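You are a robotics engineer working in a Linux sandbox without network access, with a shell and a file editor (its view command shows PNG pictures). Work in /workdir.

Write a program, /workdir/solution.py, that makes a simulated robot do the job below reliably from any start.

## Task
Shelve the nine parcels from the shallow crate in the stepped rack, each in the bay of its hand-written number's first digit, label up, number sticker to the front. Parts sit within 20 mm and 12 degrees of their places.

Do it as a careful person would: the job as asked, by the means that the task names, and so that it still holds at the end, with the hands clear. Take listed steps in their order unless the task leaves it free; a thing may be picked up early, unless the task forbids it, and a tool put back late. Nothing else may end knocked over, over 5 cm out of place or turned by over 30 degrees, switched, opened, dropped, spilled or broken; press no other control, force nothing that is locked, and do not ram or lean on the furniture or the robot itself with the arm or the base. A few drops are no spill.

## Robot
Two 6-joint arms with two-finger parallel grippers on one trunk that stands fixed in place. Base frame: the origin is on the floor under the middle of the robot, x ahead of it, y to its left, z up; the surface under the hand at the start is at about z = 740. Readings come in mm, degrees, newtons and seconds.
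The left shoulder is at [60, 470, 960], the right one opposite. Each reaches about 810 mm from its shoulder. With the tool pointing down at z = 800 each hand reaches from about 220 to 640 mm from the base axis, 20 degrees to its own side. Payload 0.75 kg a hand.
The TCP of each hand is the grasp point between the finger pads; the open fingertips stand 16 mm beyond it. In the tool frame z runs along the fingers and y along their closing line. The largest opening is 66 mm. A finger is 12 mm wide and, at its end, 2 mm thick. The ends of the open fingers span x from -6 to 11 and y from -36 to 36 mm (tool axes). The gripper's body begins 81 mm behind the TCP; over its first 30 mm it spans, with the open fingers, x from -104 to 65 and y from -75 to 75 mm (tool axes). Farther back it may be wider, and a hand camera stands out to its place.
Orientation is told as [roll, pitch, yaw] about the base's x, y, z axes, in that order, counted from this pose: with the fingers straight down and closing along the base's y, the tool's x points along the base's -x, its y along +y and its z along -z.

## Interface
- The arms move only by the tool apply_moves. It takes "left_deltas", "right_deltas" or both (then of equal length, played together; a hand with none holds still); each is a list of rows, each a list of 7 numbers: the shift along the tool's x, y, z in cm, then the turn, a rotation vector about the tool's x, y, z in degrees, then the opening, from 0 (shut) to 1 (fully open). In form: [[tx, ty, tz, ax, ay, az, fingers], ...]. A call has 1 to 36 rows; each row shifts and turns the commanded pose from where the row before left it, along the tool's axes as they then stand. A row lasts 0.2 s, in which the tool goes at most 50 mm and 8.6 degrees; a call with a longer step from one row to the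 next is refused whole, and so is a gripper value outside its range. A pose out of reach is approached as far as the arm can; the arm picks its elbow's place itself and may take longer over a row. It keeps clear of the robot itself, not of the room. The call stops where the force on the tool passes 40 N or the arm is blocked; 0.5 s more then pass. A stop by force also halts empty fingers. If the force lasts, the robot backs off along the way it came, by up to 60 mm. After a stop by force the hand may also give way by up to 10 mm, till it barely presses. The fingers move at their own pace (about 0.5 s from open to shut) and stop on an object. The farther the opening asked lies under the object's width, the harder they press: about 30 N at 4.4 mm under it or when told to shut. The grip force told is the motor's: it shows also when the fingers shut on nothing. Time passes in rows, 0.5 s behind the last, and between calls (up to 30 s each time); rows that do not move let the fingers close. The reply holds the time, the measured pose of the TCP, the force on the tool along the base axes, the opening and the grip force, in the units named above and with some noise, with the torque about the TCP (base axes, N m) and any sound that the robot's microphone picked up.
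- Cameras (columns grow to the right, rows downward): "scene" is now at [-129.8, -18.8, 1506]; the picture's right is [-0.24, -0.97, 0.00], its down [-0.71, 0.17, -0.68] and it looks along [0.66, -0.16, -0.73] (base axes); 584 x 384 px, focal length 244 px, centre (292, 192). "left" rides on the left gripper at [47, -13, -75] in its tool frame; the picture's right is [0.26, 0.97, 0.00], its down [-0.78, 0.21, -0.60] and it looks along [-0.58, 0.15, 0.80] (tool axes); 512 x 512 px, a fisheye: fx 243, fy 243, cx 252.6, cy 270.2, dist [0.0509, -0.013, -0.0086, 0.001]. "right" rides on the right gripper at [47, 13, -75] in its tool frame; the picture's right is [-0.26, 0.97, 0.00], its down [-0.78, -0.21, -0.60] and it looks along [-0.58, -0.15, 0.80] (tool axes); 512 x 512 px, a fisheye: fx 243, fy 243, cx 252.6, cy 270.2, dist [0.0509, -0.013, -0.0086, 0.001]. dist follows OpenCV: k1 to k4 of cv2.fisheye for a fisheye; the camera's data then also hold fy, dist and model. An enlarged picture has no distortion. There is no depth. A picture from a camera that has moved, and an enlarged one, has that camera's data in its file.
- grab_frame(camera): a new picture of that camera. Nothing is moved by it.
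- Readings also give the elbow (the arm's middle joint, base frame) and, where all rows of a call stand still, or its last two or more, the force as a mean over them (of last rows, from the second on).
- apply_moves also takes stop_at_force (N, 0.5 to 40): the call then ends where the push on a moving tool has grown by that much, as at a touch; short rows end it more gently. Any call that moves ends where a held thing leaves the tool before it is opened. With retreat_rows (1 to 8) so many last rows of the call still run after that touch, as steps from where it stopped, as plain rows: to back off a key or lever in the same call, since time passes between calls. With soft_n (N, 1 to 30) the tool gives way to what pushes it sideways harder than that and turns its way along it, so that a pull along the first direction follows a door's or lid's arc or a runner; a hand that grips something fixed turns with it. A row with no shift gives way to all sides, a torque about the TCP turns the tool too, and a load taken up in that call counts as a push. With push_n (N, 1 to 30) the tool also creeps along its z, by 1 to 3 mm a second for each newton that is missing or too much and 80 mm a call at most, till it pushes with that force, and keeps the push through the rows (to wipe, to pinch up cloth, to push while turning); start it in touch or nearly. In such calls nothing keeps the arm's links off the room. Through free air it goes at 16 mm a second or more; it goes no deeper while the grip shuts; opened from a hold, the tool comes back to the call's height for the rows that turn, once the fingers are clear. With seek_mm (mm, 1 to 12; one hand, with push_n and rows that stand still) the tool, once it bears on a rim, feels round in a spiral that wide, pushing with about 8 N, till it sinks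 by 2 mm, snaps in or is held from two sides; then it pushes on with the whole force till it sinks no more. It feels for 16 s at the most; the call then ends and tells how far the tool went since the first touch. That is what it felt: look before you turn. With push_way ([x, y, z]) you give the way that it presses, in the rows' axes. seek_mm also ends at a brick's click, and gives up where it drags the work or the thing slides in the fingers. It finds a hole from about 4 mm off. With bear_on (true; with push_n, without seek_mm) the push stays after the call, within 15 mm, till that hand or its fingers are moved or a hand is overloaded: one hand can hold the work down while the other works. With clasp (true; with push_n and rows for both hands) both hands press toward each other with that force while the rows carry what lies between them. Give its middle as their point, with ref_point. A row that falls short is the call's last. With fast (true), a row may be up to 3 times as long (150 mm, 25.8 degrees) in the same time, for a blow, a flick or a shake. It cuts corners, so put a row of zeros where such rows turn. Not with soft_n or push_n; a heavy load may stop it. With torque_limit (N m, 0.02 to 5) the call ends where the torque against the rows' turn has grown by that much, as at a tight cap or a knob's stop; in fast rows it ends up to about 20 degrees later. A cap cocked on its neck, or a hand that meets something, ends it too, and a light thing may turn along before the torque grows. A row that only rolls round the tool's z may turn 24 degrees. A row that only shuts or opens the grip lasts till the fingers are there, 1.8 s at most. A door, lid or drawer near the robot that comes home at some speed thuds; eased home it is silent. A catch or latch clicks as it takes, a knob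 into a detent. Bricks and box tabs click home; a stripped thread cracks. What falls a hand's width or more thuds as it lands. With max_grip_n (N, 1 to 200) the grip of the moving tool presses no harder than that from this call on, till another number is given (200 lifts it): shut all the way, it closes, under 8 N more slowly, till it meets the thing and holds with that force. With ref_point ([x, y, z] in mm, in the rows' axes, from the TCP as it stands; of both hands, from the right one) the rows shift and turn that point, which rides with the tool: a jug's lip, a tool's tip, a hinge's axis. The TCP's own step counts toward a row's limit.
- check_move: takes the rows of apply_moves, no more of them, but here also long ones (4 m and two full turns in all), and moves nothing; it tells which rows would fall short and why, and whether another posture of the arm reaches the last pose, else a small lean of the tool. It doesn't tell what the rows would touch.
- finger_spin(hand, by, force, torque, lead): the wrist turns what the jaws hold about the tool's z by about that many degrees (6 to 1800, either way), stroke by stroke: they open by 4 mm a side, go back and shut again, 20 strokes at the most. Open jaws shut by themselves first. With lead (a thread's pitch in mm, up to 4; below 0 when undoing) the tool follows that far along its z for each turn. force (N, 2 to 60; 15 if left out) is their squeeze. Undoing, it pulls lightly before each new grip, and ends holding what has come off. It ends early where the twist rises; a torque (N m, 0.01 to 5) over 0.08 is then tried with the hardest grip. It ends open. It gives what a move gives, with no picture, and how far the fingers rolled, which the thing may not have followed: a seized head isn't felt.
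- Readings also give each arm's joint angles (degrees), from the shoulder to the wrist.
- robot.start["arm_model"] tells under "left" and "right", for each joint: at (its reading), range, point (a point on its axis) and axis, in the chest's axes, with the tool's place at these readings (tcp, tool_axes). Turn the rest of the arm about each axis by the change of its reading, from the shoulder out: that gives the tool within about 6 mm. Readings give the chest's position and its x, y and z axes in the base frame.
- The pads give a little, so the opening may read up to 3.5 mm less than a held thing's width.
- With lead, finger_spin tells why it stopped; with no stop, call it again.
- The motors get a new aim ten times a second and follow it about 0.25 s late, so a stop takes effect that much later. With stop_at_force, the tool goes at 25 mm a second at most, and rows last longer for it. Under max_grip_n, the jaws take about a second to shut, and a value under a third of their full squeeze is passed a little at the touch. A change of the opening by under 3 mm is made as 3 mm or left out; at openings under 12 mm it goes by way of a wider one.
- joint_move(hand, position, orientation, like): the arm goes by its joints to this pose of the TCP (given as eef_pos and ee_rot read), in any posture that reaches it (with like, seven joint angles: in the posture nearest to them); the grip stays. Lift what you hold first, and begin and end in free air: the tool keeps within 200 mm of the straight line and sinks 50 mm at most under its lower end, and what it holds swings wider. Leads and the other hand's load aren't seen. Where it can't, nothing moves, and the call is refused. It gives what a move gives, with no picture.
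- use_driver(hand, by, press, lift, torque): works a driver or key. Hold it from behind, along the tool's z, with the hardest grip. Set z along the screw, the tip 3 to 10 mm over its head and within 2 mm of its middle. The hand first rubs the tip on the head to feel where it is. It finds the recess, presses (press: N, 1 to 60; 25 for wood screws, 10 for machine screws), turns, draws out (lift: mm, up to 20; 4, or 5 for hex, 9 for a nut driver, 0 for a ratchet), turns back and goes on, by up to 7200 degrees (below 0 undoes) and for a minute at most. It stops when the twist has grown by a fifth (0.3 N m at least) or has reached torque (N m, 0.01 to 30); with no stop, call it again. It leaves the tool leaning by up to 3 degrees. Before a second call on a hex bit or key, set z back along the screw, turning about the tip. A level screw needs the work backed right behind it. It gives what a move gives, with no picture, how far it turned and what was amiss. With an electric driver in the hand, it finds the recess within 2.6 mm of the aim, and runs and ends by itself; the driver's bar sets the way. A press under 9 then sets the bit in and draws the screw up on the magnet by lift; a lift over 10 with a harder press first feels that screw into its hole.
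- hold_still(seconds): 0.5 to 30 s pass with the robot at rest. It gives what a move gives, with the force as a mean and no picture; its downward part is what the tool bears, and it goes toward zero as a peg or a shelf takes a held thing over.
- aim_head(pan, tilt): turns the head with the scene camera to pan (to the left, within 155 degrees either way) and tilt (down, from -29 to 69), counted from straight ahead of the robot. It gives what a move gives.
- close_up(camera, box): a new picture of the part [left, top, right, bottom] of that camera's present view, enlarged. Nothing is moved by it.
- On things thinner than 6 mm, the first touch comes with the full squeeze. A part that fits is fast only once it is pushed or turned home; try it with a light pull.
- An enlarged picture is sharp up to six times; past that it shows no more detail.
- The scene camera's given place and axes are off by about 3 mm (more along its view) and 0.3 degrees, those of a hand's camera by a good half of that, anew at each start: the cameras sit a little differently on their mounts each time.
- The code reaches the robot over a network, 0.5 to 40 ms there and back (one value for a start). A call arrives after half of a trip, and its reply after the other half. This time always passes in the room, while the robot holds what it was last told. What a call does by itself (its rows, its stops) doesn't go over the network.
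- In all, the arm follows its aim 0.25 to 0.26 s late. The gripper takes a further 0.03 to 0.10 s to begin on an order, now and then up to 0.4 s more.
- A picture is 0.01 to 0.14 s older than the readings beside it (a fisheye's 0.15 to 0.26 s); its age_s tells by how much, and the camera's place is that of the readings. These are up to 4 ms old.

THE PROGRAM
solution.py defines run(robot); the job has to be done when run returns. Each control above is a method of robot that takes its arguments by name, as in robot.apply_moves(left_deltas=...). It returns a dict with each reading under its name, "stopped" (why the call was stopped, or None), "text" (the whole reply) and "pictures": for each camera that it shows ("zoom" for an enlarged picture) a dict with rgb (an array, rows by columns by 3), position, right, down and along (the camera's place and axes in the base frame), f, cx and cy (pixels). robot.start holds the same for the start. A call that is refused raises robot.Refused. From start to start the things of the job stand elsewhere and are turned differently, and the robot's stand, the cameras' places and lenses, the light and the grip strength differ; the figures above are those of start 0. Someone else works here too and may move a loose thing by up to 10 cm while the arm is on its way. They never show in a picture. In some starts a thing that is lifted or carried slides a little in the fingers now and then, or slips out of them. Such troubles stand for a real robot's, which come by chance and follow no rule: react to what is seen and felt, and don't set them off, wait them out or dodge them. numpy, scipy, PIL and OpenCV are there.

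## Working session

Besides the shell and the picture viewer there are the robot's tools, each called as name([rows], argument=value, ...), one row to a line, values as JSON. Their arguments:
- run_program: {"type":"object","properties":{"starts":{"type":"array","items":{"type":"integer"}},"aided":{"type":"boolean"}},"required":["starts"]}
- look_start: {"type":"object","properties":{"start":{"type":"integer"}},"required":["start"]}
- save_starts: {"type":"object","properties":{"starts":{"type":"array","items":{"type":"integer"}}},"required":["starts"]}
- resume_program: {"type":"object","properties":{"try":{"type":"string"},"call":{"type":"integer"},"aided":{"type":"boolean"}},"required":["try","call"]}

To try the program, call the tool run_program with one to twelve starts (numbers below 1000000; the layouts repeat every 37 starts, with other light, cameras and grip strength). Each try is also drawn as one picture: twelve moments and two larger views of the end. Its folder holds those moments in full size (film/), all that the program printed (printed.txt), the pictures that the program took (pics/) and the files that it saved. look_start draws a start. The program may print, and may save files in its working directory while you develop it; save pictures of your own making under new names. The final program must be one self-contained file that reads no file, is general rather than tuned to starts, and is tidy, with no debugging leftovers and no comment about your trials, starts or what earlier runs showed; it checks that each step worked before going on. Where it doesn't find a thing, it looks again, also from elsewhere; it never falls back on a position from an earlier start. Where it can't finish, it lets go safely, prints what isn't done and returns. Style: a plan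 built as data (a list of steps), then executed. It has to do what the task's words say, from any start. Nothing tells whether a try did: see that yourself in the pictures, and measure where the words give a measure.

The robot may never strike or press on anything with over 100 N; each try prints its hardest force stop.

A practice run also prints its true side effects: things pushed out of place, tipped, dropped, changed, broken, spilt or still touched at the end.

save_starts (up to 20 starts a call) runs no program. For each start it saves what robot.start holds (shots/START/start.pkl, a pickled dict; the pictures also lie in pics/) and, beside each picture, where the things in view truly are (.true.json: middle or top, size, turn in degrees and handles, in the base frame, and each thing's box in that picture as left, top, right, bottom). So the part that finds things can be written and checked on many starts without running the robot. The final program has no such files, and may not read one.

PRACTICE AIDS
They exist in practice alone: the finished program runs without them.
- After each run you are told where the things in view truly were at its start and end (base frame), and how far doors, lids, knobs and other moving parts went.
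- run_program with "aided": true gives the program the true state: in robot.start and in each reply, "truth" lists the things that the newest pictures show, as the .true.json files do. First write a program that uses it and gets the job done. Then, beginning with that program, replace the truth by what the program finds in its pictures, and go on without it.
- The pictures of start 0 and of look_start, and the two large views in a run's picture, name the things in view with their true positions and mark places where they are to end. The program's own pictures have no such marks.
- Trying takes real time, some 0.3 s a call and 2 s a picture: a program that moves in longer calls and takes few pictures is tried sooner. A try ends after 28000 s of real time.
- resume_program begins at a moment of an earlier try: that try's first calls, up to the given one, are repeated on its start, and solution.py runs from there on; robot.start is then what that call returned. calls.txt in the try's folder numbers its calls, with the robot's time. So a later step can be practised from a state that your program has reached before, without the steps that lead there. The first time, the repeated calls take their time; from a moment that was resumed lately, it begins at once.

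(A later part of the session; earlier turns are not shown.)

```bash
cd /workdir && ls && wc -l src/*.py && cat dev/build.sh && cat src/h_job.py
```

```text
dev
pics
runs
shots
solution.py
src
start0
   27 src/a_head.py
  152 src/b_geom.py
  252 src/c_arm.py
  159 src/d_rack.py
  248 src/e_parcels.py
   99 src/e_reading.py
  102 src/f_scene.py
   61 src/g_hold.py
  202 src/g_plan.py
  299 src/h_job.py
   55 src/i_run.py
 1656 total
#!/bin/bash
cd /workdir
cat src/[a-y]_*.py "$@" > solution.py
python -c "import ast;ast.parse(open('/workdir/solution.py').read())" && wc -l solution.py


# ---------------------------------------------------------------- doing the job

PARKING = {"left": Pose(np.array([280.0, 600.0, 1100.0]), 0, 0), "right": Pose(np.array([280.0, -700.0, 1100.0]), 0, 0)}
WAITING = {"left": Pose(np.array([330.0, 470.0, 1040.0]), 0, 0), "right": Pose(np.array([330.0, -470.0, 1040.0]), 0, 0)}
TABLE_SPOTS = ((470, 130), (470, 400), (470, -140), (300, 130))
GRIP_FORCE = 14.0
THINNEST_GRIP = 38.0
THICKEST_GRIP = 57.0
PARCEL_WEIGHT = 1.6
HOVER = 60.0
PRESS = 6.0
SIDESTEPS = (0.0, 2.5, -2.5)


class Job:
    def __init__(self, robot):
        self.link = Link(robot)
        self.arms = {side: Arm(self.link, side) for side in ("left", "right")}
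        self.scene = Scene()
        self.hold = None
        self.watch = None
        self.head = None

    def execute(self, steps):
        for step in steps:
            getattr(self, step.action)(step)

    # moves

    def outline(self, arm):
        """Points on a hand and on what it holds."""
        points = hand_points(arm, arm.reading("finger_gap"))
        if self.hold and self.hold.side == arm.side:
            size = self.scene.parcels[self.hold.number].box.size
            points = np.vstack([points, self.hold.in_tool(Box(np.zeros(3), 0.0, size).skin())])
        return points

    def obstacles(self):
        return self.scene.obstacles(without=[self.hold.number] if self.hold else [])

    def travel(self, arm, goal):
        stopped = arm.follow(route(arm, goal, self.outline(arm), self.obstacles()))
        if stopped or np.linalg.norm(arm.pose()[0] - goal.position) > 25:
            raise Trouble(f"the {arm.side} hand did not get through: {stopped}")

    def take_turn(self, side):
        """Send the other hand out of the way and return this one."""
        for other in self.arms.values():
            if other.side != side and other.sign * other.pose()[0][1] < 450:
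                self.travel(other, WAITING[other.side])
        return self.arms[side]

    def rise(self, arm, height):
        arm.slide(arm.above(arm.as_pose(), height, 15), pace=10.0)

    # steps

    def park(self, step):
        arm, goal = self.arms[step.side], PARKING[step.side]
        if self.scene.rack is None:
            arm.slide(goal, pace=35.0)
        else:
            self.travel(arm, goal)

    def enlarge(self, box):
        return self.link.enlarge("scene", self.head, box.skin())

    def find_rack(self, step):
        self.link.call("aim_head", pan=step.heading, tilt=step.pitch)
        self.head = self.link.grab("scene")
        rack = self.measure_rack(spot_rack(self.head))
        if rack is None:
            raise Trouble("the rack is not to be seen")
        self.scene.rack = rack

    def measure_rack(self, rough):
        return fit_rack(self.enlarge(replace(rough, size=RACK_SIZE + [60, 60, -80])), rough)

    def find_parcels(self, step):
        """Search the table for a crate with nine labels in it, centring the picture on any labels that show."""
        patch = np.array([380.0, 500.0, USUAL_PARCEL[2] + 5])
        for spot in TABLE_SPOTS:
            for _ in range(3):
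                area = Box(np.array([*spot, TABLE_Z]), 0.0, patch)
                view = self.enlarge(area)
                labels = huddled(find_labels(view, area.top, *patch[:2] + 60))[:BAYS]
                if len(labels) < 2:
                    break
                middle = np.mean([box.top[:2] for box in labels], axis=0)
                if len(labels) == BAYS and np.abs(middle - spot).max() < 40:
                    crate = find_crate(view, middle, 44, np.median([box.heading for box in labels]) + np.arange(-8, 9))
                    if crate.distance([box.foot + UP * 25 for box in labels]).max() < -15:
                        self.scene.crate = crate
                        self.scene.parcels = {-k: Parcel(box, [(view, box)]) for k, box in enumerate(labels)}
                        return
                spot = middle
        raise Trouble("the nine parcels are not to be seen")

    def sight_parcels(self, step):
        arm, crate = self.take_turn(step.side), self.scene.crate
        self.travel(arm, outlook(arm, crate.top + UP * 15, step.distance, step.heading))
        sight_labels(arm, list(self.scene.parcels.values()))

    def photograph(self, step):
        arm = self.arms[step.side]
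        view = arm.look()
        for parcel in self.scene.parcels.values():
            corners = parcel.box.part((-70, 70), (-42, 42), (parcel.box.size[2],) * 2).skin()
            parcel.note(arm.placed(self.link.enlarge(arm.side, view, corners)))

    def read_labels(self, step):
        parcels = list(self.scene.parcels.values())
        if any(len(parcel.sightings) < 3 or abs(parcel.box.size[2] - USUAL_PARCEL[2]) > 28 for parcel in parcels):
            raise Trouble("the hands did not see every parcel")
        for parcel in parcels:
            square_up(parcel)
            square_up(parcel)
            parcel.reframe(0, 0, 180 * upside_down(parcel))
        numbers, lead = assign_numbers(parcels)
        if lead < 0.5:
            raise Trouble("the numbers are not clear")
        self.scene.parcels = dict(zip(numbers, parcels))

    def sight_plates(self, step):
        for arm in self.arms.values():
            arm.forget_errors()
        arm, rack, sightings = self.arms["right"], self.scene.rack, 0
        for x, y, z, heading, pitch in ((-110, 0, 260, 0, 12), (-100, -110, 220, 20, 20),
                                        (-40, 120, 250, -20, 5), (-90, 150, 210, 10, 25)):
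            pose = Pose(rack.world([x, y, z]), rack.heading + heading, pitch)
            while arm.ease(pose.position, pose.axes) < 0.3:
                pose = replace(pose, position=pose.position + (WAITING["right"].position - pose.position) * 0.1)
            self.travel(arm, pose)
            sightings += sight_rack(arm, arm.look(), rack) >= ENOUGH_EDGES
        if sightings < 2:
            raise Trouble("the right hand did not see the rack's plates")

    def find_again(self, step):
        """Find the crate and every parcel anew, and judge which parcels sit in their bays."""
        scene = self.scene
        scene.crate = refind_crate(self.enlarge(area_around(scene.crate.foot)), scene.crate)
        for parcel in scene.parcels.values():
            parcel.lost, parcel.shelved = True, False
        for spots in (scene.likely_spots(), TABLE_SPOTS):
            if scene.lost():
                scene.find_lost([(self.enlarge(area), area) for area in map(area_around, spots)])

    def seek(self, step):
        """Look with a hand for the parcels that the head did not find."""
        for area in map(area_around, self.scene.likely_spots()):
            if self.scene.lost():
                arm = self.take_turn(step.side)
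                self.travel(arm, outlook(arm, area.foot + UP * 110, 280, 0))
                self.scene.find_lost([(arm.look(), area)])

    def check_rack(self, step):
        """Raise trouble if the head sees the rack elsewhere than it was."""
        rack, seen = self.scene.rack, self.measure_rack(self.scene.rack)
        if seen and np.abs(seen.world(PLATES) - rack.world(PLATES)).max() > 6:
            self.scene.rack = seen
            raise Trouble("the rack has moved")

    def measure(self, number, view):
        """Take a parcel's place from the view of a hand above it."""
        parcel = self.scene.parcels[number]
        likeness, box = parcel.locate(view, 22)
        if not self.scene.is_parcel(number, view, likeness, box):
            raise Trouble(f"parcel {number} is not where it was")
        parcel.box = box

    def grip(self, arm, number):
        """Shut the fingers, and open them again unless they hold as much as one parcel."""
        arm.set_opening(0, rest=6, max_grip_n=GRIP_FORCE)
        if not THINNEST_GRIP < arm.reading("finger_gap") < THICKEST_GRIP:
            arm.set_opening(1)
            self.scene.parcels[number].missed_grips += 1
            raise Trouble(f"the fingers did not close on parcel {number}")

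    def check_hold(self, arm, view):
        """See whether the held parcel has slid in the fingers."""
        if arm.reading("finger_gap") < THINNEST_GRIP:
            raise Trouble(f"parcel {self.hold.number} has left the hand")
        likeness, hold = self.watch.find(view.rgb, self.hold)
        if likeness > 0.6:
            self.hold = hold

    def pick(self, step):
        arm, parcel = self.take_turn(step.side), self.scene.parcels[step.number]
        parcel.tries.append(step)
        self.reach_for(arm, step)
        self.grip(arm, step.number)
        here, box = arm.as_pose(), parcel.box
        ahead, _, up = -here.offset(box.foot)
        parcel.missed_grips = 0
        self.hold, arm.load = Hold(step.side, step.number, step.backwards, ahead, up, here.pitch), PARCEL_WEIGHT
        view = arm.look()
        likeness, gripped = parcel.match(view, box, 8, (-2, 0, 2))
        if likeness > GOOD_LIKENESS:
            arm.off_centre.append(np.clip(here.offset(gripped.foot)[1], -4, 4))
        self.watch = HoldWatch(view, arm.pose(), self.hold, box.size)
        self.rise(arm, max(self.scene.highest_near(box, step.number) - box.foot[2], 10) + 28)
        self.check_hold(arm, arm.look())
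        if self.hold.up > max(box.size[2] - 2, up + 5):
            self.set_down(arm, box, 10)
            raise Trouble(f"parcel {step.number} slid too far to be carried")

    def reach_for(self, arm, step):
        """Hover over a parcel, measure it and bring the open fingers down its sides."""
        scene, parcel = self.scene, self.scene.parcels[step.number]
        arm.opening = 1.0
        grip = grip_on(parcel.box, step.backwards, step.pitch)
        clear = max(scene.highest_near(parcel.box, step.number), parcel.box.top[2])
        self.travel(arm, arm.above(grip, max(clear + 32 - grip.position[2], HOVER), HOVER))
        view = arm.look()
        self.measure(step.number, view)
        scene.update_around(step.number, view)
        grip, width = grip_on(parcel.box, step.backwards, step.pitch), parcel.box.size[1] + 2
        room = room_beside(grip, width, scene.obstacles(without=[step.number]))
        gap, aside = fit_fingers(width, room)
        aside += SIDESTEPS[parcel.missed_grips % len(SIDESTEPS)] - arm.squint()
        arm.opening = gap / WIDEST_GAP
        if arm.descend(grip.shifted(left=aside), GRIP_DEPTH + FINGER_END + 6) > 7:
            parcel.missed_grips += 1
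            position, axes = arm.pose()
            if (position + FINGER_END * axes[:, 2])[2] < parcel.box.top[2] - 10:
                self.drag(arm, step.number, np.clip((room[1] - room[0]) / 2, -20, 20))
            raise Trouble(f"the fingers met something beside parcel {step.number}")

    def drag(self, arm, number, left):
        """Pinch a parcel by as much of it as the fingers reach and draw it sideways."""
        here, parcel = arm.as_pose(), self.scene.parcels[number]
        arm.slide(here, pace=3.0)
        self.grip(arm, number)
        arm.slide(here.shifted(left=here.offset(parcel.box.foot)[1] - arm.squint() + left), pace=3.0)
        arm.set_opening(1)
        parcel.box = replace(parcel.box, foot=parcel.box.foot + about_z(here.heading)[:, 1] * left)
        parcel.missed_grips = 0

    def set_down(self, arm, place, guarded):
        """Lower the held parcel till it stands at a place, let go and rise; the last `guarded` mm are tight."""
        parcel = self.scene.parcels[self.hold.number]
        pose = self.hold.pose_for(place)
        short = arm.descend(pose.shifted(up=-PRESS), guarded + PRESS) - PRESS
        if short > 14 and guarded > 14:
            raise Trouble(f"parcel {self.hold.number} met something on the way down")
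        for depth in (2 * PRESS, 3 * PRESS):
            if short < PRESS + 2.5 - depth:
                short = arm.slide(pose.shifted(up=-depth), pace=4.0)[2] - depth
        arm.set_opening((arm.reading("finger_gap") + 8) / WIDEST_GAP)
        parcel.box, self.hold, arm.load = place, None, 0.0
        self.rise(arm, HOVER + 10)

    def relay(self, step):
        arm = self.take_turn(step.side)
        place = on_deck(step.heading, self.scene.parcels[step.number].box)
        self.travel(arm, self.hold.pose_for(place).shifted(up=42))
        self.check_hold(arm, arm.look())
        self.set_down(arm, place, 8)

    def shelve(self, step):
        arm, parcel = self.take_turn(step.side), self.scene.parcels[step.number]
        place = self.scene.in_bay(step.number).moved(-2, 0, 0)
        above = TABLE_Z + STEPS[1]["floor"] + DIVIDER_HEIGHT + 30 - place.foot[2]
        self.travel(arm, self.hold.pose_for(place).shifted(-12, 0, above))
        self.check_rack(step)
        view = arm.look()
        sight_rack(arm, view, self.scene.rack)
        self.check_hold(arm, view)
        self.set_down(arm, place, DIVIDER_HEIGHT + 5)
        self.measure(step.number, arm.look())
        parcel.shelved = self.scene.sits_right(step.number, parcel.box)
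        if not parcel.shelved:
            raise Trouble(f"parcel {step.number} does not sit right")

    def free_hands(self, step):
        """Lift both hands clear; a parcel that is still held is set down on the deck."""
        if self.hold and self.arms[self.hold.side].reading("finger_gap") < THINNEST_GRIP:
            arm = self.arms[self.hold.side]
            self.hold, arm.load = None, 0.0
            arm.set_opening(1)
        for arm in self.arms.values():
            if arm.pose()[0][2] < 940:
                self.rise(arm, min(960 - arm.pose()[0][2], 110))
        if self.hold:
            self.relay(Step("relay", self.hold.side, self.hold.number, heading=180.0 * self.hold.backwards))

    def let_go(self, step):
        """Lower a parcel that is still held till it stands on something, and leave it there."""
        if self.hold:
            arm = self.arms[self.hold.side]
            here = arm.as_pose()
            for depth in np.arange(10, here.position[2] - TABLE_Z - 20, 10):
                if arm.slide(here.shifted(up=-depth), pace=5.0)[2] > 8:
                    break
            self.hold, arm.load = None, 0.0
            arm.set_opening(1)
            self.rise(arm, HOVER + 10)
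```

```bash
cd /workdir && cat src/a_head.py src/i_run.py src/g_plan.py
```

```text
"""Shelve nine numbered parcels from the crate in the stepped rack.

The head camera finds the rack, the crate and the parcels.  The hand cameras
sight the rack's number plates to learn how far each arm truly is from its
readings, and measure every parcel again just before it is gripped.  A parcel
that the right hand cannot shelve in one go (too far off, or sticker to the
back) is first set down on the flat deck between the arms.

Lengths are in mm and angles in degrees.  A heading is a direction in the floor
plane, counted from the base's x; a pitch leans the fingers towards the heading.
"""
from dataclasses import dataclass, field, replace
from itertools import product

import cv2
import numpy as np
from scipy.linalg import block_diag
from scipy.ndimage import map_coordinates
from scipy.optimize import least_squares, linear_sum_assignment
from scipy.spatial.transform import Rotation

UP = np.array([0.0, 0.0, 1.0])
SPAN = np.array([-1.0, 1.0])
TABLE_Z = 740.0
DECK_Z = 833.0
DECK_EDGE = 185.0



HEAD_AIMS = ((0, 54), (-18, 48), (18, 60), (0, 44))
ROUNDS = 30
MOST_STOPS = 5


def look_around(pan, tilt):
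    return [Step("free_hands"), Step("park", "left"), Step("park", "right"), Step("find_rack", heading=pan, pitch=tilt)]


SURVEY = [Step("find_parcels"), Step("sight_plates"),
          Step("sight_parcels", "right", heading=10, distance=280),
          Step("sight_parcels", "right", heading=35, distance=340),
          Step("sight_parcels", "left", heading=-30, distance=380),
          Step("sight_parcels", "left", heading=10, distance=250),
          Step("sight_parcels", "left", heading=-15, distance=330),
          Step("photograph", "left"), Step("check_rack"), Step("read_labels")]
REVIEW = [Step("find_again")]
SEEK = [Step("seek", "right"), Step("seek", "left")]
LEAVE = [Step("let_go"), Step("free_hands"), Step("park", "left"), Step("park", "right")]


def attempt(job, steps):
    """Whether a list of steps was carried out to its end."""
    try:
        job.execute(steps)
        return True
    except (Trouble, ValueError, cv2.error) as trouble:
        print(trouble)
        return False


def after_looking(job, steps):
    """Whether a list of steps was carried out after a look around, the head aimed anew for each attempt."""
    return any(attempt(job, look_around(*aim) + steps) for aim in HEAD_AIMS)


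def run(robot):
    job = Job(robot)
    if after_looking(job, SURVEY):
        for _ in range(ROUNDS):
            plan = make_plan(job.arms, job.scene)
            if not plan or job.link.stops > MOST_STOPS:
                break
            attempt(job, plan)
            if not after_looking(job, REVIEW):
                break
            for step in SEEK:
                attempt(job, [step])
    left_over = [number for number in range(1, BAYS + 1)
                 if number not in job.scene.parcels or not job.scene.parcels[number].shelved]
    for step in LEAVE if left_over else []:
        attempt(job, [step])
    print(f"Not shelved: the parcels for bays {left_over}." if left_over else "All nine parcels are shelved.")

# ---------------------------------------------------------------- planning

GRIP_DEPTH = 15.0
FINGER_END = 16.0
WIDEST_GAP = 66.0
PITCHES = (0, 10, 18, 26, 34, 42, 48)
CAMERA_SEAT = (47.0, -75.0)
TRAVEL_ROOM = 30.0
RELAY_COST = 3.0
UNFIT = 100.0
MOST_TRIES = 14


@dataclass
class Step:
    """One entry of the plan: `action` names the method of Job that carries it out."""
    action: str
    side: str = None
    number: int = None
    backwards: bool = False
    pitch: float = 0.0
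    heading: float = 0.0
    distance: float = 0.0


def finger_points(gap):
    """Points on the outside of the fingers, in the tool's axes."""
    return np.array([(x * (8 + 0.2 * k) + 2, y * (gap / 2 + 2 + 0.37 * k), FINGER_END - k)
                     for k, x, y in product(range(0, 71, 7), SPAN, SPAN)])


def hand_points(arm, gap):
    """Points on the outside of a hand, in the tool's axes."""
    rail = lattice((-33, 33), np.linspace(-75, 75, 7), (-81, -111))
    mount = lattice((-104, -65), (-22, 0, 22), (-81, -135))
    camera = lattice((42, 54, 65), np.array([-13, 0, 13]) - 13 * arm.sign, (-70, -95))
    wrist = lattice((-40, 40), (-40, 40), (-160, -220))
    return np.vstack([finger_points(gap), rail, mount, camera, wrist])


def grip_on(box, backwards, pitch):
    return Pose(box.top - UP * min(GRIP_DEPTH, box.size[2] - 47), box.heading + 180 * backwards, pitch)


def on_deck(heading, box):
    return Box(RELAY_SPOT, heading, box.size)


def clearances(points, poses, obstacles):
    """Least distance of points that ride with the tool from each obstacle."""
    cloud = np.vstack([points @ pose.axes.T + pose.position for pose in poses])
    return np.array([obstacle.distance(cloud).min() for obstacle in obstacles])


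def room_beside(grip, width, obstacles):
    """How far the right and the left finger could move out from a parcel's sides."""
    points = finger_points(width)
    return np.array([clearances(points[side * points[:, 1] > 0], [grip], obstacles).min() for side in SPAN])


def fit_fingers(width, room):
    """The opening and the step to the left that put each finger in the middle of its room."""
    spare, play = np.maximum(room / 2 + 1, 2.5), WIDEST_GAP - width
    right, left = np.minimum(spare, max(play / 2, play - spare.min()))
    return width + left + right, (left - right) / 2


def strain(arm, grip, rise):
    """Cost of the arm's posture at a grip and at `rise` above it."""
    ease = min(arm.ease(pose.position, pose.axes) for pose in (grip, grip.shifted(up=rise)))
    return UNFIT if ease < 0 else 4 * (1 - ease) ** 2 + grip.pitch / 60


def crowding(arm, grip, gap, obstacles):
    """Cost of each obstacle's nearness to a hand at a grip."""
    room = clearances(hand_points(arm, gap), [grip], obstacles)
    return np.minimum((np.maximum(6 - room, 0) / 4) ** 2, UNFIT)


def staleness(tries, side, backwards, pitch):
    """Cost of picking a parcel in a way that has been tried more than once."""
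    alike = sum(1 + (step.pitch == pitch) for step in tries if (step.side, step.backwards) == (side, backwards))
    return 1.5 * max(alike - 2, 0)


def ways_to_shelve(arms, scene, number):
    """All ways of taking one parcel to its bay.

    Each is (steps, own cost, cost of each other parcel where it lies, cost of each other parcel in its bay).
    """
    right, box = arms["right"], scene.parcels[number].box
    others = [n for n in scene.loose() if n != number]
    lying = [scene.parcels[n].box for n in others]
    shelved = [scene.in_bay(n) for n in others]
    fixed = scene.obstacles(without=scene.loose())
    rise = max(box.size[2] * 0.5, scene.crate.top[2] - box.foot[2]) + 10

    def cost_at(arm, place, backwards, pitch, gap, height):
        grip = grip_on(place, backwards, pitch)
        return strain(arm, grip, height) + crowding(arm, grip, gap, fixed).sum()

    def by_number(costs):
        return dict(zip(others, costs))

    picks = {}
    for side, backwards, pitch in product(arms, (False, True), PITCHES):
        cost = cost_at(arms[side], box, backwards, pitch, WIDEST_GAP, rise)
        if cost < UNFIT:
            among = by_number(crowding(arms[side], grip_on(box, backwards, pitch), WIDEST_GAP, lying))
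            picks[side, backwards, pitch] = cost + staleness(scene.parcels[number].tries, side, backwards, pitch), among
    ways = []
    for pitch in PITCHES[:-1]:
        goal = scene.in_bay(number)
        placing = cost_at(right, goal, False, pitch, box.size[1] + 4, DIVIDER_HEIGHT + 15)
        if placing >= UNFIT:
            continue
        beside = by_number(crowding(right, grip_on(goal, False, pitch), box.size[1] + 4, shelved))
        last = [Step("pick", "right", number, False, pitch), Step("shelve", "right", number)]
        if ("right", False, pitch) in picks:
            cost, among = picks["right", False, pitch]
            ways.append((last, cost + placing, among, beside))
        if number in scene.on_deck() and ("right", False, pitch) in picks:
            continue
        again = {backwards: cost_at(right, on_deck(180.0 * backwards, box), False, pitch, WIDEST_GAP, 50)
                 for backwards in (False, True)}
        for (side, backwards, first_pitch), (cost, among) in picks.items():
            relay = [Step("pick", side, number, backwards, first_pitch),
                     Step("relay", side, number, heading=180.0 * backwards)]
            ways.append((relay + last, cost + RELAY_COST + again[backwards] + placing, among, beside))
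    return ways


def make_plan(arms, scene):
    """The list of steps that shelves the loose parcels in the order that leaves the hands most room.

    A parcel on the deck comes first, and one that the fingers did not get around waits for the others.
    """
    ways = {number: ways_to_shelve(arms, scene, number) for number in scene.loose()}
    tables = {number: (np.array([way[1] for way in options]),
                       *({other: np.array([way[k][other] for way in options]) for other in options[0][k]}
                         for k in (2, 3)))
              for number, options in ways.items() if options and len(scene.parcels[number].tries) < MOST_TRIES}
    ranks = {number: (number not in scene.on_deck(), scene.parcels[number].missed_grips) for number in tables}
    best = {frozenset(): (0.0, [])}
    for rank in sorted(ranks.values()):
        longer = {}
        for done, (cost, steps) in best.items():
            for number in (n for n in tables if ranks[n] == rank and n not in done):
                own, among, beside = tables[number]
                costs = own + sum(beside[other] if other in done else among[other] for other in among)
                key, total = done | {number}, cost + costs.min()
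                if key not in longer or total < longer[key][0]:
                    longer[key] = total, steps + ways[number][costs.argmin()][0]
        best = longer
    return next(iter(best.values()))[1]


def outlook(arm, point, distance, heading):
    """A pose from which the hand camera sees a point clear of the fingers, as nearly from above as can be."""
    choices = lattice(range(0, 61, 5), range(-60, 61, 15), (0, 50, 100, 200))
    for pitch, swing, farther in sorted(choices, key=lambda choice: np.abs(choice) @ [1, 0.3, 0.15]):
        axes = tool_axes(heading + swing, pitch)
        pose = Pose(point - axes @ [CAMERA_SEAT[0], 0, CAMERA_SEAT[1] + distance + farther], heading + swing, pitch)
        if pose.position[2] > point[2] + 90 and arm.ease(pose.position, pose.axes) > 0.4:
            return pose
    raise Trouble(f"the {arm.side} hand has no view of {point.round()}")


def route(arm, goal, points, obstacles, pace=35.0):
    """Poses that take the hand to a goal, swinging round the shoulder and over what is in the way."""
    def polar(pose):
        x, y, _ = pose.position - arm.hand * pose.axes[:, 2] - arm.shoulder
        azimuth = np.degrees(np.arctan2(y, x))
        return np.array([np.hypot(x, y), azimuth, pose.position[2], wrap(pose.heading - azimuth), pose.pitch])

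    def pose_of(radius, azimuth, height, swing, pitch):
        level = arm.shoulder + about_z(azimuth)[:, 0] * radius + arm.hand * tool_axes(azimuth + swing, pitch)[:, 2]
        return Pose(np.array([*level[:2], height]), azimuth + swing, pitch)

    here = arm.as_pose()
    start, end = polar(here), polar(goal)
    wanted = np.minimum(clearances(points, [here, goal], obstacles), TRAVEL_ROOM)
    candidates = []
    for higher, inward in sorted(product((0, 25, 50, 90, 130), (0, 40, 90)), key=sum):
        knots = np.array([start + (end - start) * t + [-inward * bulge, 0, higher * bulge, 0, 0]
                          for t, bulge in ((0, 0), (0.05, 0.6), (0.25, 1), (0.75, 1), (0.95, 0.6), (1, 0))])
        poses = []
        for a, b in zip(knots, knots[1:]):
            count = int(max(np.linalg.norm(pose_of(*b).position - pose_of(*a).position) / pace,
                            abs((b - a)[[1, 3]].sum()) / 7, abs(b - a)[4] / 6)) + 1
            poses += [pose_of(*(a + (b - a) * k / count)) for k in range(1, count + 1)]
        room = (clearances(points, poses, obstacles) - wanted).min()
        ease = min(arm.ease(pose.position, pose.axes) for pose in poses[::2])
        candidates.append((min(room, 0) + 60 * min(ease, 0), poses))
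        if candidates[-1][0] > -3:
            break
    poses = max(candidates, key=first)[1]
    if (clearances(points, poses, obstacles) < np.minimum(wanted - 3, 4)).any():
        raise Trouble(f"no clear way for the {arm.side} hand")
    return [(pose.position, pose.axes) for pose in poses]
```

```bash
cd /workdir && cat src/b_geom.py src/c_arm.py
```

```text
# ---------------------------------------------------------------- geometry

def turn(rotvec):
    """Rotation matrix of a rotation vector in degrees."""
    return Rotation.from_rotvec(np.asarray(rotvec, float), degrees=True).as_matrix()


def turn_of(matrix):
    return Rotation.from_matrix(matrix).as_rotvec(degrees=True)


def about_z(angle):
    c, s = np.cos(np.radians(angle)), np.sin(np.radians(angle))
    return np.array([[c, -s, 0.0], [s, c, 0.0], [0.0, 0.0, 1.0]])


def wrap(angle, period=360.0):
    return (angle + period / 2) % period - period / 2


def unit(v):
    return v / np.maximum(np.linalg.norm(v, axis=-1, keepdims=True), 1e-9)


def first(pair):
    return pair[0]


def tool_axes(heading, pitch):
    return about_z(heading) @ turn([0, -pitch, 0]) @ np.diag([-1.0, 1.0, -1.0])


def lattice(*axes):
    return np.array(list(product(*axes)), float)


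@dataclass
class Pose:
    """A pose of a hand whose fingers close on a level line."""
    position: np.ndarray
    heading: float
    pitch: float

    @property
    def axes(self):
        return tool_axes(self.heading, self.pitch)

    def shifted(self, ahead=0.0, left=0.0, up=0.0):
        return replace(self, position=self.position + about_z(self.heading) @ [ahead, left, up])

    def offset(self, point):
        """How far a point lies ahead, to the left and above."""
        return (point - self.position) @ about_z(self.heading)


@dataclass
class Box:
    """An upright box: middle of its foot, heading, and length, width, height."""
    foot: np.ndarray
    heading: float
    size: np.ndarray

    @property
    def top(self):
        return self.foot + UP * self.size[2]

    def world(self, points):
        return np.asarray(points, float) @ about_z(self.heading).T + self.foot

    def local(self, points):
        return (np.asarray(points, float) - self.foot) @ about_z(self.heading)

    def moved(self, ahead, left, swing):
        return Box(self.world([ahead, left, 0]), wrap(self.heading + swing), self.size)

    def part(self, x, y, z):
        """The box spanned by three ranges in this box's own axes."""
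        return Box(self.world([np.mean(x), np.mean(y), z[0]]), self.heading, np.ptp([x, y, z], axis=1).astype(float))

    def distance(self, points):
        """Signed distance of points from the box."""
        over = np.abs(self.local(points) - UP * self.size[2] / 2) - self.size / 2
        return np.linalg.norm(np.maximum(over, 0), axis=-1) + np.minimum(over.max(-1), 0)

    def skin(self):
        """Points spread over the edges and faces."""
        return self.world(lattice(np.linspace(-0.5, 0.5, 5), (-0.5, 0, 0.5), (0, 0.5, 1)) * self.size)


class View:
    """A picture with the camera that took it."""

    def __init__(self, picture):
        self.rgb = np.asarray(picture["rgb"])
        self.position = np.array(picture["position"], float)
        axes = np.column_stack([picture["right"], picture["down"], picture["along"]])
        self.axes = Rotation.from_matrix(axes).as_matrix()
        self.focal = np.array([picture["f"], picture.get("fy", picture["f"])], float)
        self.centre = np.array([picture["cx"], picture["cy"]], float)
        self.fisheye = np.array(picture["dist"], float) if picture.get("model") == "fisheye" else None

    def moved(self, pivot, shift, rotation):
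        """The same picture, its camera turned about a pivot and then shifted."""
        other = object.__new__(View)
        other.__dict__.update(self.__dict__)
        other.position = rotation @ (self.position - pivot) + pivot + shift
        other.axes = rotation @ self.axes
        return other

    def project(self, points):
        c = (np.asarray(points, float) - self.position) @ self.axes
        if self.fisheye is None:
            scale = 1 / np.maximum(c[..., 2], 1e-3)
        else:
            radius = np.maximum(np.hypot(c[..., 0], c[..., 1]), 1e-9)
            angle = np.minimum(np.arctan2(radius, c[..., 2]), 1.5)
            scale = angle * np.polyval([*self.fisheye[::-1], 1], angle ** 2) / radius
        return c[..., :2] * scale[..., None] * self.focal + self.centre

    def sample(self, image, pixels, outside=np.nan):
        return map_coordinates(image, [pixels[..., 1] - 0.5, pixels[..., 0] - 0.5], order=1, cval=outside)

    def flatten(self, image, middle, heading, length, width, step):
        """Map of a level plane as seen from above, with the heading pointing up."""
        rows = length / 2 - (np.arange(round(length / step)) + 0.5) * step
        columns = width / 2 - (np.arange(round(width / step)) + 0.5) * step
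        frame = about_z(heading)
        points = middle + rows[:, None, None] * frame[:, 0] + columns[None, :, None] * frame[:, 1]
        pixels = (self.project(points) - 0.5).astype(np.float32)
        return cv2.remap(image, pixels[..., 0], pixels[..., 1], cv2.INTER_LINEAR)


def contrast(view, image, inside, outside):
    """How much brighter an image is at one set of points than at another."""
    values = [view.sample(image, view.project(points), 0.0).mean(-1) for points in (inside, outside)]
    return values[0] - values[1]


def best_place(view, image, inside, outside, spots, headings):
    """The spot and heading at which a pattern of points shows the most contrast."""
    scores = np.array([contrast(view, image, *(spots[:, None] + points @ about_z(heading).T
                                               for points in (inside, outside))) for heading in headings])
    row, column = np.unravel_index(scores.argmax(), scores.shape)
    return spots[column], float(headings[row])


def best_turns(view, pivot, image, inside, outside):
    """Small turns of a camera, ranked by the contrast that a pattern of points then shows."""
    turns = lattice(*[np.arange(-9, 9.1, 1.5)] * 3)
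    turned_back = [(points - pivot) @ turn(turns) + pivot for points in (inside, outside)]
    return turns[np.argsort(-contrast(view, image, *turned_back))]

# ---------------------------------------------------------------- arms

class Trouble(Exception):
    """A step did not work out; the job goes on from a fresh look."""


class Arm:
    """One arm: its kinematics, what is known of its reading errors, and its moves.

    Poses given to and returned by the public methods are true poses.  The
    reading errors are joint offsets (6), a shift (3) and tilt (2) of the
    shoulder, link lengths (3) and sag under weight (2), kept in a Kalman filter.
    """
    ERROR_SPREAD = np.array([2, 1.2, 1.2, 4, 2, 3, 6, 6, 6, 0.5, 0.5, 2, 2, 1.5, 0.3, 0.3])
    UNMODELLED = np.diag(np.array([0.8, 0.8, 0.8, 0.25, 0.25, 0.2]) ** 2)
    SHOULDER_CRANK = 11.3
    GIVE = np.array([0.33, 0.46, 0.46, 1.3, 1.0, 0.0])
    SLACK = np.array([0.06, -0.03, 0.38, 0.08, 0.2, 0.0])
    SLACK_PER_LEVER = np.array([0, 0.0016, 0, 0, 0, 0])
    SLACK_BIAS = np.array([0, -0.37, -0.17, 0, 0, 0])

    def __init__(self, link, side):
        self.link, self.side = link, side
        self.sign = 1.0 if side == "left" else -1.0
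        model = link.state["arm_model"][side]
        points = np.array(model["point"] + [model["tcp"]]) + link.state["chest position"]
        self.shoulder = points[1]
        self.upper, self.fore, self.hand = (np.linalg.norm(points[a] - points[b]) for a, b in ((3, 1), (5, 3), (7, 5)))
        self.load = 0.0
        self.opening = 1.0
        self.off_centre = []
        self.forget_errors()

    def forget_errors(self):
        self.errors = np.zeros(len(self.ERROR_SPREAD))
        self.covariance = np.diag(self.ERROR_SPREAD ** 2)

    def squint(self):
        """How far left of the fingers' middle the camera sees what they hold."""
        return sum(self.off_centre) / (len(self.off_centre) + 0.6)

    def reading(self, name):
        return self.link.state[f"{self.side}_{name}"]

    def read_pose(self):
        axes = Rotation.from_euler("xyz", self.reading("ee_rot"), degrees=True).as_matrix() @ tool_axes(0, 0)
        return np.array(self.reading("eef_pos"), float), axes

    def skeleton(self, position, axes):
        """Elbow, wrist and the six joint axes for a pose as read."""
        wrist = position - self.hand * axes[:, 2]
        span = np.linalg.norm(wrist - self.shoulder)
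        along = (wrist - self.shoulder) / span
        hinge = unit(np.cross(UP, along))
        ahead = min((span ** 2 + self.upper ** 2 - self.fore ** 2) / (2 * span), self.upper)
        elbow = self.shoulder + ahead * along + np.sqrt(self.upper ** 2 - ahead ** 2) * np.cross(along, hinge)
        forearm = unit(wrist - elbow)
        return elbow, wrist, [UP, hinge, hinge, forearm, unit(np.cross(forearm, axes[:, 2])), axes[:, 2]]

    def ease(self, position, axes):
        """How far a true pose lies inside the arm's range: 1 is ample, below 0 is out."""
        position, axes = self.to_reading(position, axes, rounds=1)
        elbow, wrist, joints = self.skeleton(position, axes)
        span = np.linalg.norm(wrist - self.shoulder)
        upper = elbow - self.shoulder
        lean = np.degrees(np.arctan2(upper @ np.cross(joints[1], UP), upper[2])) - self.SHOULDER_CRANK
        bend = np.degrees(np.arccos(np.clip(joints[3] @ joints[5], -1, 1)))
        twist = np.degrees(np.arccos(np.clip(joints[1] @ joints[4], -1, 1)))
        spin = np.degrees(np.arccos(np.clip(joints[4] @ axes[:, 1], -1, 1)))
        return min(1.0, (self.upper + self.fore - 8 - span) / 35, (span - 140) / 40, (68 - lean) / 8,
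                   (bend - 8) / 20, (122 - bend) / 10, (115 - twist) / 25, (168 - spin) / 15)

    def above(self, pose, height, least):
        """The pose `height` above another, or as near to that as the arm reaches."""
        while height > least and self.ease(pose.position + UP * height, pose.axes) < 0:
            height -= 5
        return pose.shifted(up=height)

    def to_true(self, position, axes, errors=None):
        e = self.errors if errors is None else errors
        elbow, wrist, joints = self.skeleton(position, axes)
        outward = np.cross(joints[1], UP)
        angles = e[:6].copy()
        angles[1:3] += e[14:16] * ((wrist - [self.shoulder, elbow]) @ outward - [400, 250]) / 200
        stretch = [unit(elbow - self.shoulder) * e[11], joints[3] * e[12], joints[5] * e[13]]
        position = position + sum(stretch)
        pivots = [self.shoulder] * 2 + [elbow + stretch[0]] + [wrist + stretch[0] + stretch[1]] * 3
        turns = turn(np.vstack([[e[9], e[10], 0], np.array(joints) * angles[:, None]]))
        for rotation, pivot in zip(turns[::-1], ([self.shoulder] + pivots)[::-1]):
            position, axes = rotation @ (position - pivot) + pivot, rotation @ axes
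        return position + e[6:9], axes

    def to_reading(self, position, axes, rounds=3):
        p, a = position, axes
        for _ in range(rounds):
            got_p, got_a = self.to_true(p, a)
            p, a = p + position - got_p, a @ got_a.T @ axes
        return p, a

    def pose(self):
        return self.to_true(*self.read_pose())

    def as_pose(self):
        position, axes = self.pose()
        heading = np.degrees(np.arctan2(-axes[0, 1], axes[1, 1]))
        return Pose(position, heading, np.degrees(np.arctan2(axes[:, 2] @ about_z(heading)[:, 0], -axes[2, 2])))

    def sensitivity(self):
        """Derivative of the present true pose (shift, turn) by the errors."""
        read = self.read_pose()
        position, axes = self.to_true(*read)
        nudged = (self.to_true(*read, self.errors + 0.01 * step) for step in np.eye(len(self.errors)))
        return np.array([np.r_[p - position, turn_of(a @ axes.T)] for p, a in nudged]).T / 0.01

    def doubt(self):
        """Covariance of the present true pose."""
        jacobian = self.sensitivity()
        return jacobian @ self.covariance @ jacobian.T + self.UNMODELLED

    def learn(self, offset, information):
        """Take in a sighting whose best fit, given the present doubt, moves the hand by `offset`."""
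        jacobian, scatter = self.sensitivity(), np.linalg.inv(information + 1e-6 * np.eye(6))
        seen = offset + scatter @ np.linalg.solve(self.doubt(), offset)
        gain = self.covariance @ jacobian.T @ np.linalg.inv(self.doubt() + scatter)
        self.errors = self.errors + gain @ seen
        self.covariance = self.covariance - gain @ jacobian @ self.covariance

    def look(self):
        """A picture of the hand camera, placed where the camera truly is."""
        return self.placed(self.link.grab(self.side))

    def placed(self, view):
        (read_p, read_a), (true_p, true_a) = self.read_pose(), self.pose()
        return view.moved(read_p, true_p - read_p, true_a @ read_a.T)

    def angles(self, position, axes):
        """The six joint angles of a pose as read."""
        elbow, _, joints = self.skeleton(position, axes)
        upper = unit(elbow - self.shoulder)
        before = np.array([[0.0, 1.0, 0.0], UP, upper, joints[1], joints[3], joints[4]])
        after = np.array([joints[1], upper, joints[3], joints[4], joints[5], axes[:, 1]])
        return np.degrees(np.arctan2((np.cross(before, after) * joints).sum(1), (before * after).sum(1)))

    def lag(self):
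        """How far each joint is held back by friction, as the motors' torques tell."""
        elbow, wrist, joints = self.skeleton(*self.read_pose())
        force = np.array(self.reading("force")) + UP * self.load
        levers = (wrist - [self.shoulder, self.shoulder, elbow]) / 1000
        moments = np.vstack([np.cross(levers, force), [self.reading("moment")] * 3])
        return -self.GIVE * (moments * joints).sum(1)

    def slack(self, position, axes):
        """The lag of each joint while it turns."""
        lever = np.linalg.norm((position - self.hand * axes[:, 2] - self.shoulder)[:2])
        return self.SLACK + self.SLACK_PER_LEVER * lever

    def command(self, position, axes, lag):
        """The pose to ask for so that the joints, lagging and sagging, come to rest at a pose as read."""
        offsets = lag - self.slack(position, axes) * [0, 0.7, 0.7, 0, 0, 0]
        return self.to_true(position, axes, np.r_[offsets, np.zeros(len(self.errors) - 6)])

    def follow(self, poses, rest=3, **options):
        """Run through true poses; returns why the arm stopped early, if it did.

        The straighter the elbow, the slower it is made to turn, as it would outrun the loaded shoulder.
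        """
        lag, angles = self.lag(), self.angles(*self.read_pose())
        position, axes = self.command(*self.read_pose(), lag)
        rows = []
        for pose in poses:
            read = self.to_reading(*pose)
            change = wrap(self.angles(*read) - angles)
            turning = np.abs(change) > 0.1
            lag = np.where(turning, (np.sign(change) + self.SLACK_BIAS) * self.slack(*read), lag)
            bending = abs(change[2]) / max(angles[2] + min(change[2], 0), 15)
            angles = angles + change * turning
            p, a = self.command(*read, lag)
            shift, spin = p - position, turn_of(axes.T @ a)
            parts = int(max(np.linalg.norm(shift) / 48, np.linalg.norm(spin) / 8.3, bending / 0.14)) + 1
            for _ in range(parts):
                rows.append([*(axes.T @ shift / parts / 10), *(spin / parts), self.opening])
                axes = axes @ turn(spin / parts)
            position = p
        rows += [[0, 0, 0, 0, 0, 0, self.opening]] * rest
        for start in range(0, len(rows), 36):
            batch = [[float(v) for v in row] for row in rows[start:start + 36]]
            reply = self.link.call("apply_moves", **{f"{self.side}_deltas": batch}, **options)
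            if reply["stopped"]:
                return reply["stopped"]
        return None

    def line(self, position, axes, pace):
        """Poses on the straight way from here, `pace` mm apart."""
        p, a = self.pose()
        spin = turn_of(axes @ a.T)
        count = int(max(np.linalg.norm(position - p) / pace, np.linalg.norm(spin) / 5, 2)) + 1
        return [(p + (position - p) * t, turn(spin * t) @ a) for t in np.arange(1, count + 1) / count]

    def slide(self, pose, pace=15.0):
        """Go straight to a pose; returns the miss along the heading, to its left and upward."""
        stopped = self.follow(self.line(pose.position, pose.axes, pace))
        if stopped:
            raise Trouble(f"the {self.side} hand was stopped: {stopped}")
        return pose.offset(self.pose()[0])

    def descend(self, pose, entry):
        """Come straight down to a pose; returns how far the hand stayed above it.

        The soft joints keep best to their line while they go on sinking, so the hand
        is lined up on the way, before the tight part begins `entry` mm above the pose.
        """
        for extra in (14, 9, 5, 2, 12, 7, 3, 0):
            miss = self.slide(pose.shifted(up=entry + extra), pace=7.0)
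            if extra < 10 and abs(miss[1]) < 1.3 and abs(miss[0]) < 3:
                break
        for height in (entry * 0.68, entry * 0.4, entry * 0.15, 0, 0):
            miss = self.slide(pose.shifted(up=height), pace=6.0)
            if miss[2] > 8 or height == 0 and miss[2] < 2:
                break
        return miss[2] + height

    def set_opening(self, opening, rest=3, **options):
        self.opening = float(np.clip(opening, 0, 1))
        return self.follow([], rest=rest, **options)


class Link:
    """The robot, with its latest readings."""

    def __init__(self, robot):
        self.robot = robot
        self.state = dict(robot.start)
        self.stops = 0

    def call(self, control, **arguments):
        try:
            reply = getattr(self.robot, control)(**arguments)
        except self.robot.Refused as refusal:
            raise Trouble(f"{control} was refused: {refusal}") from None
        self.state.update(reply)
        self.stops += bool(reply.get("stopped"))
        return reply

    def grab(self, camera):
        return View(self.call("grab_frame", camera=camera)["pictures"][camera])

    def enlarge(self, camera, view, points):
        """An enlarged picture of the part of a camera's view that holds some points."""
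        pixels = np.clip(view.project(points), 0, view.rgb.shape[1::-1])
        box = [int(value) for value in (*pixels.min(0), *np.ceil(pixels.max(0)))]
        return View(self.call("close_up", camera=camera, box=box)["pictures"]["zoom"])
```

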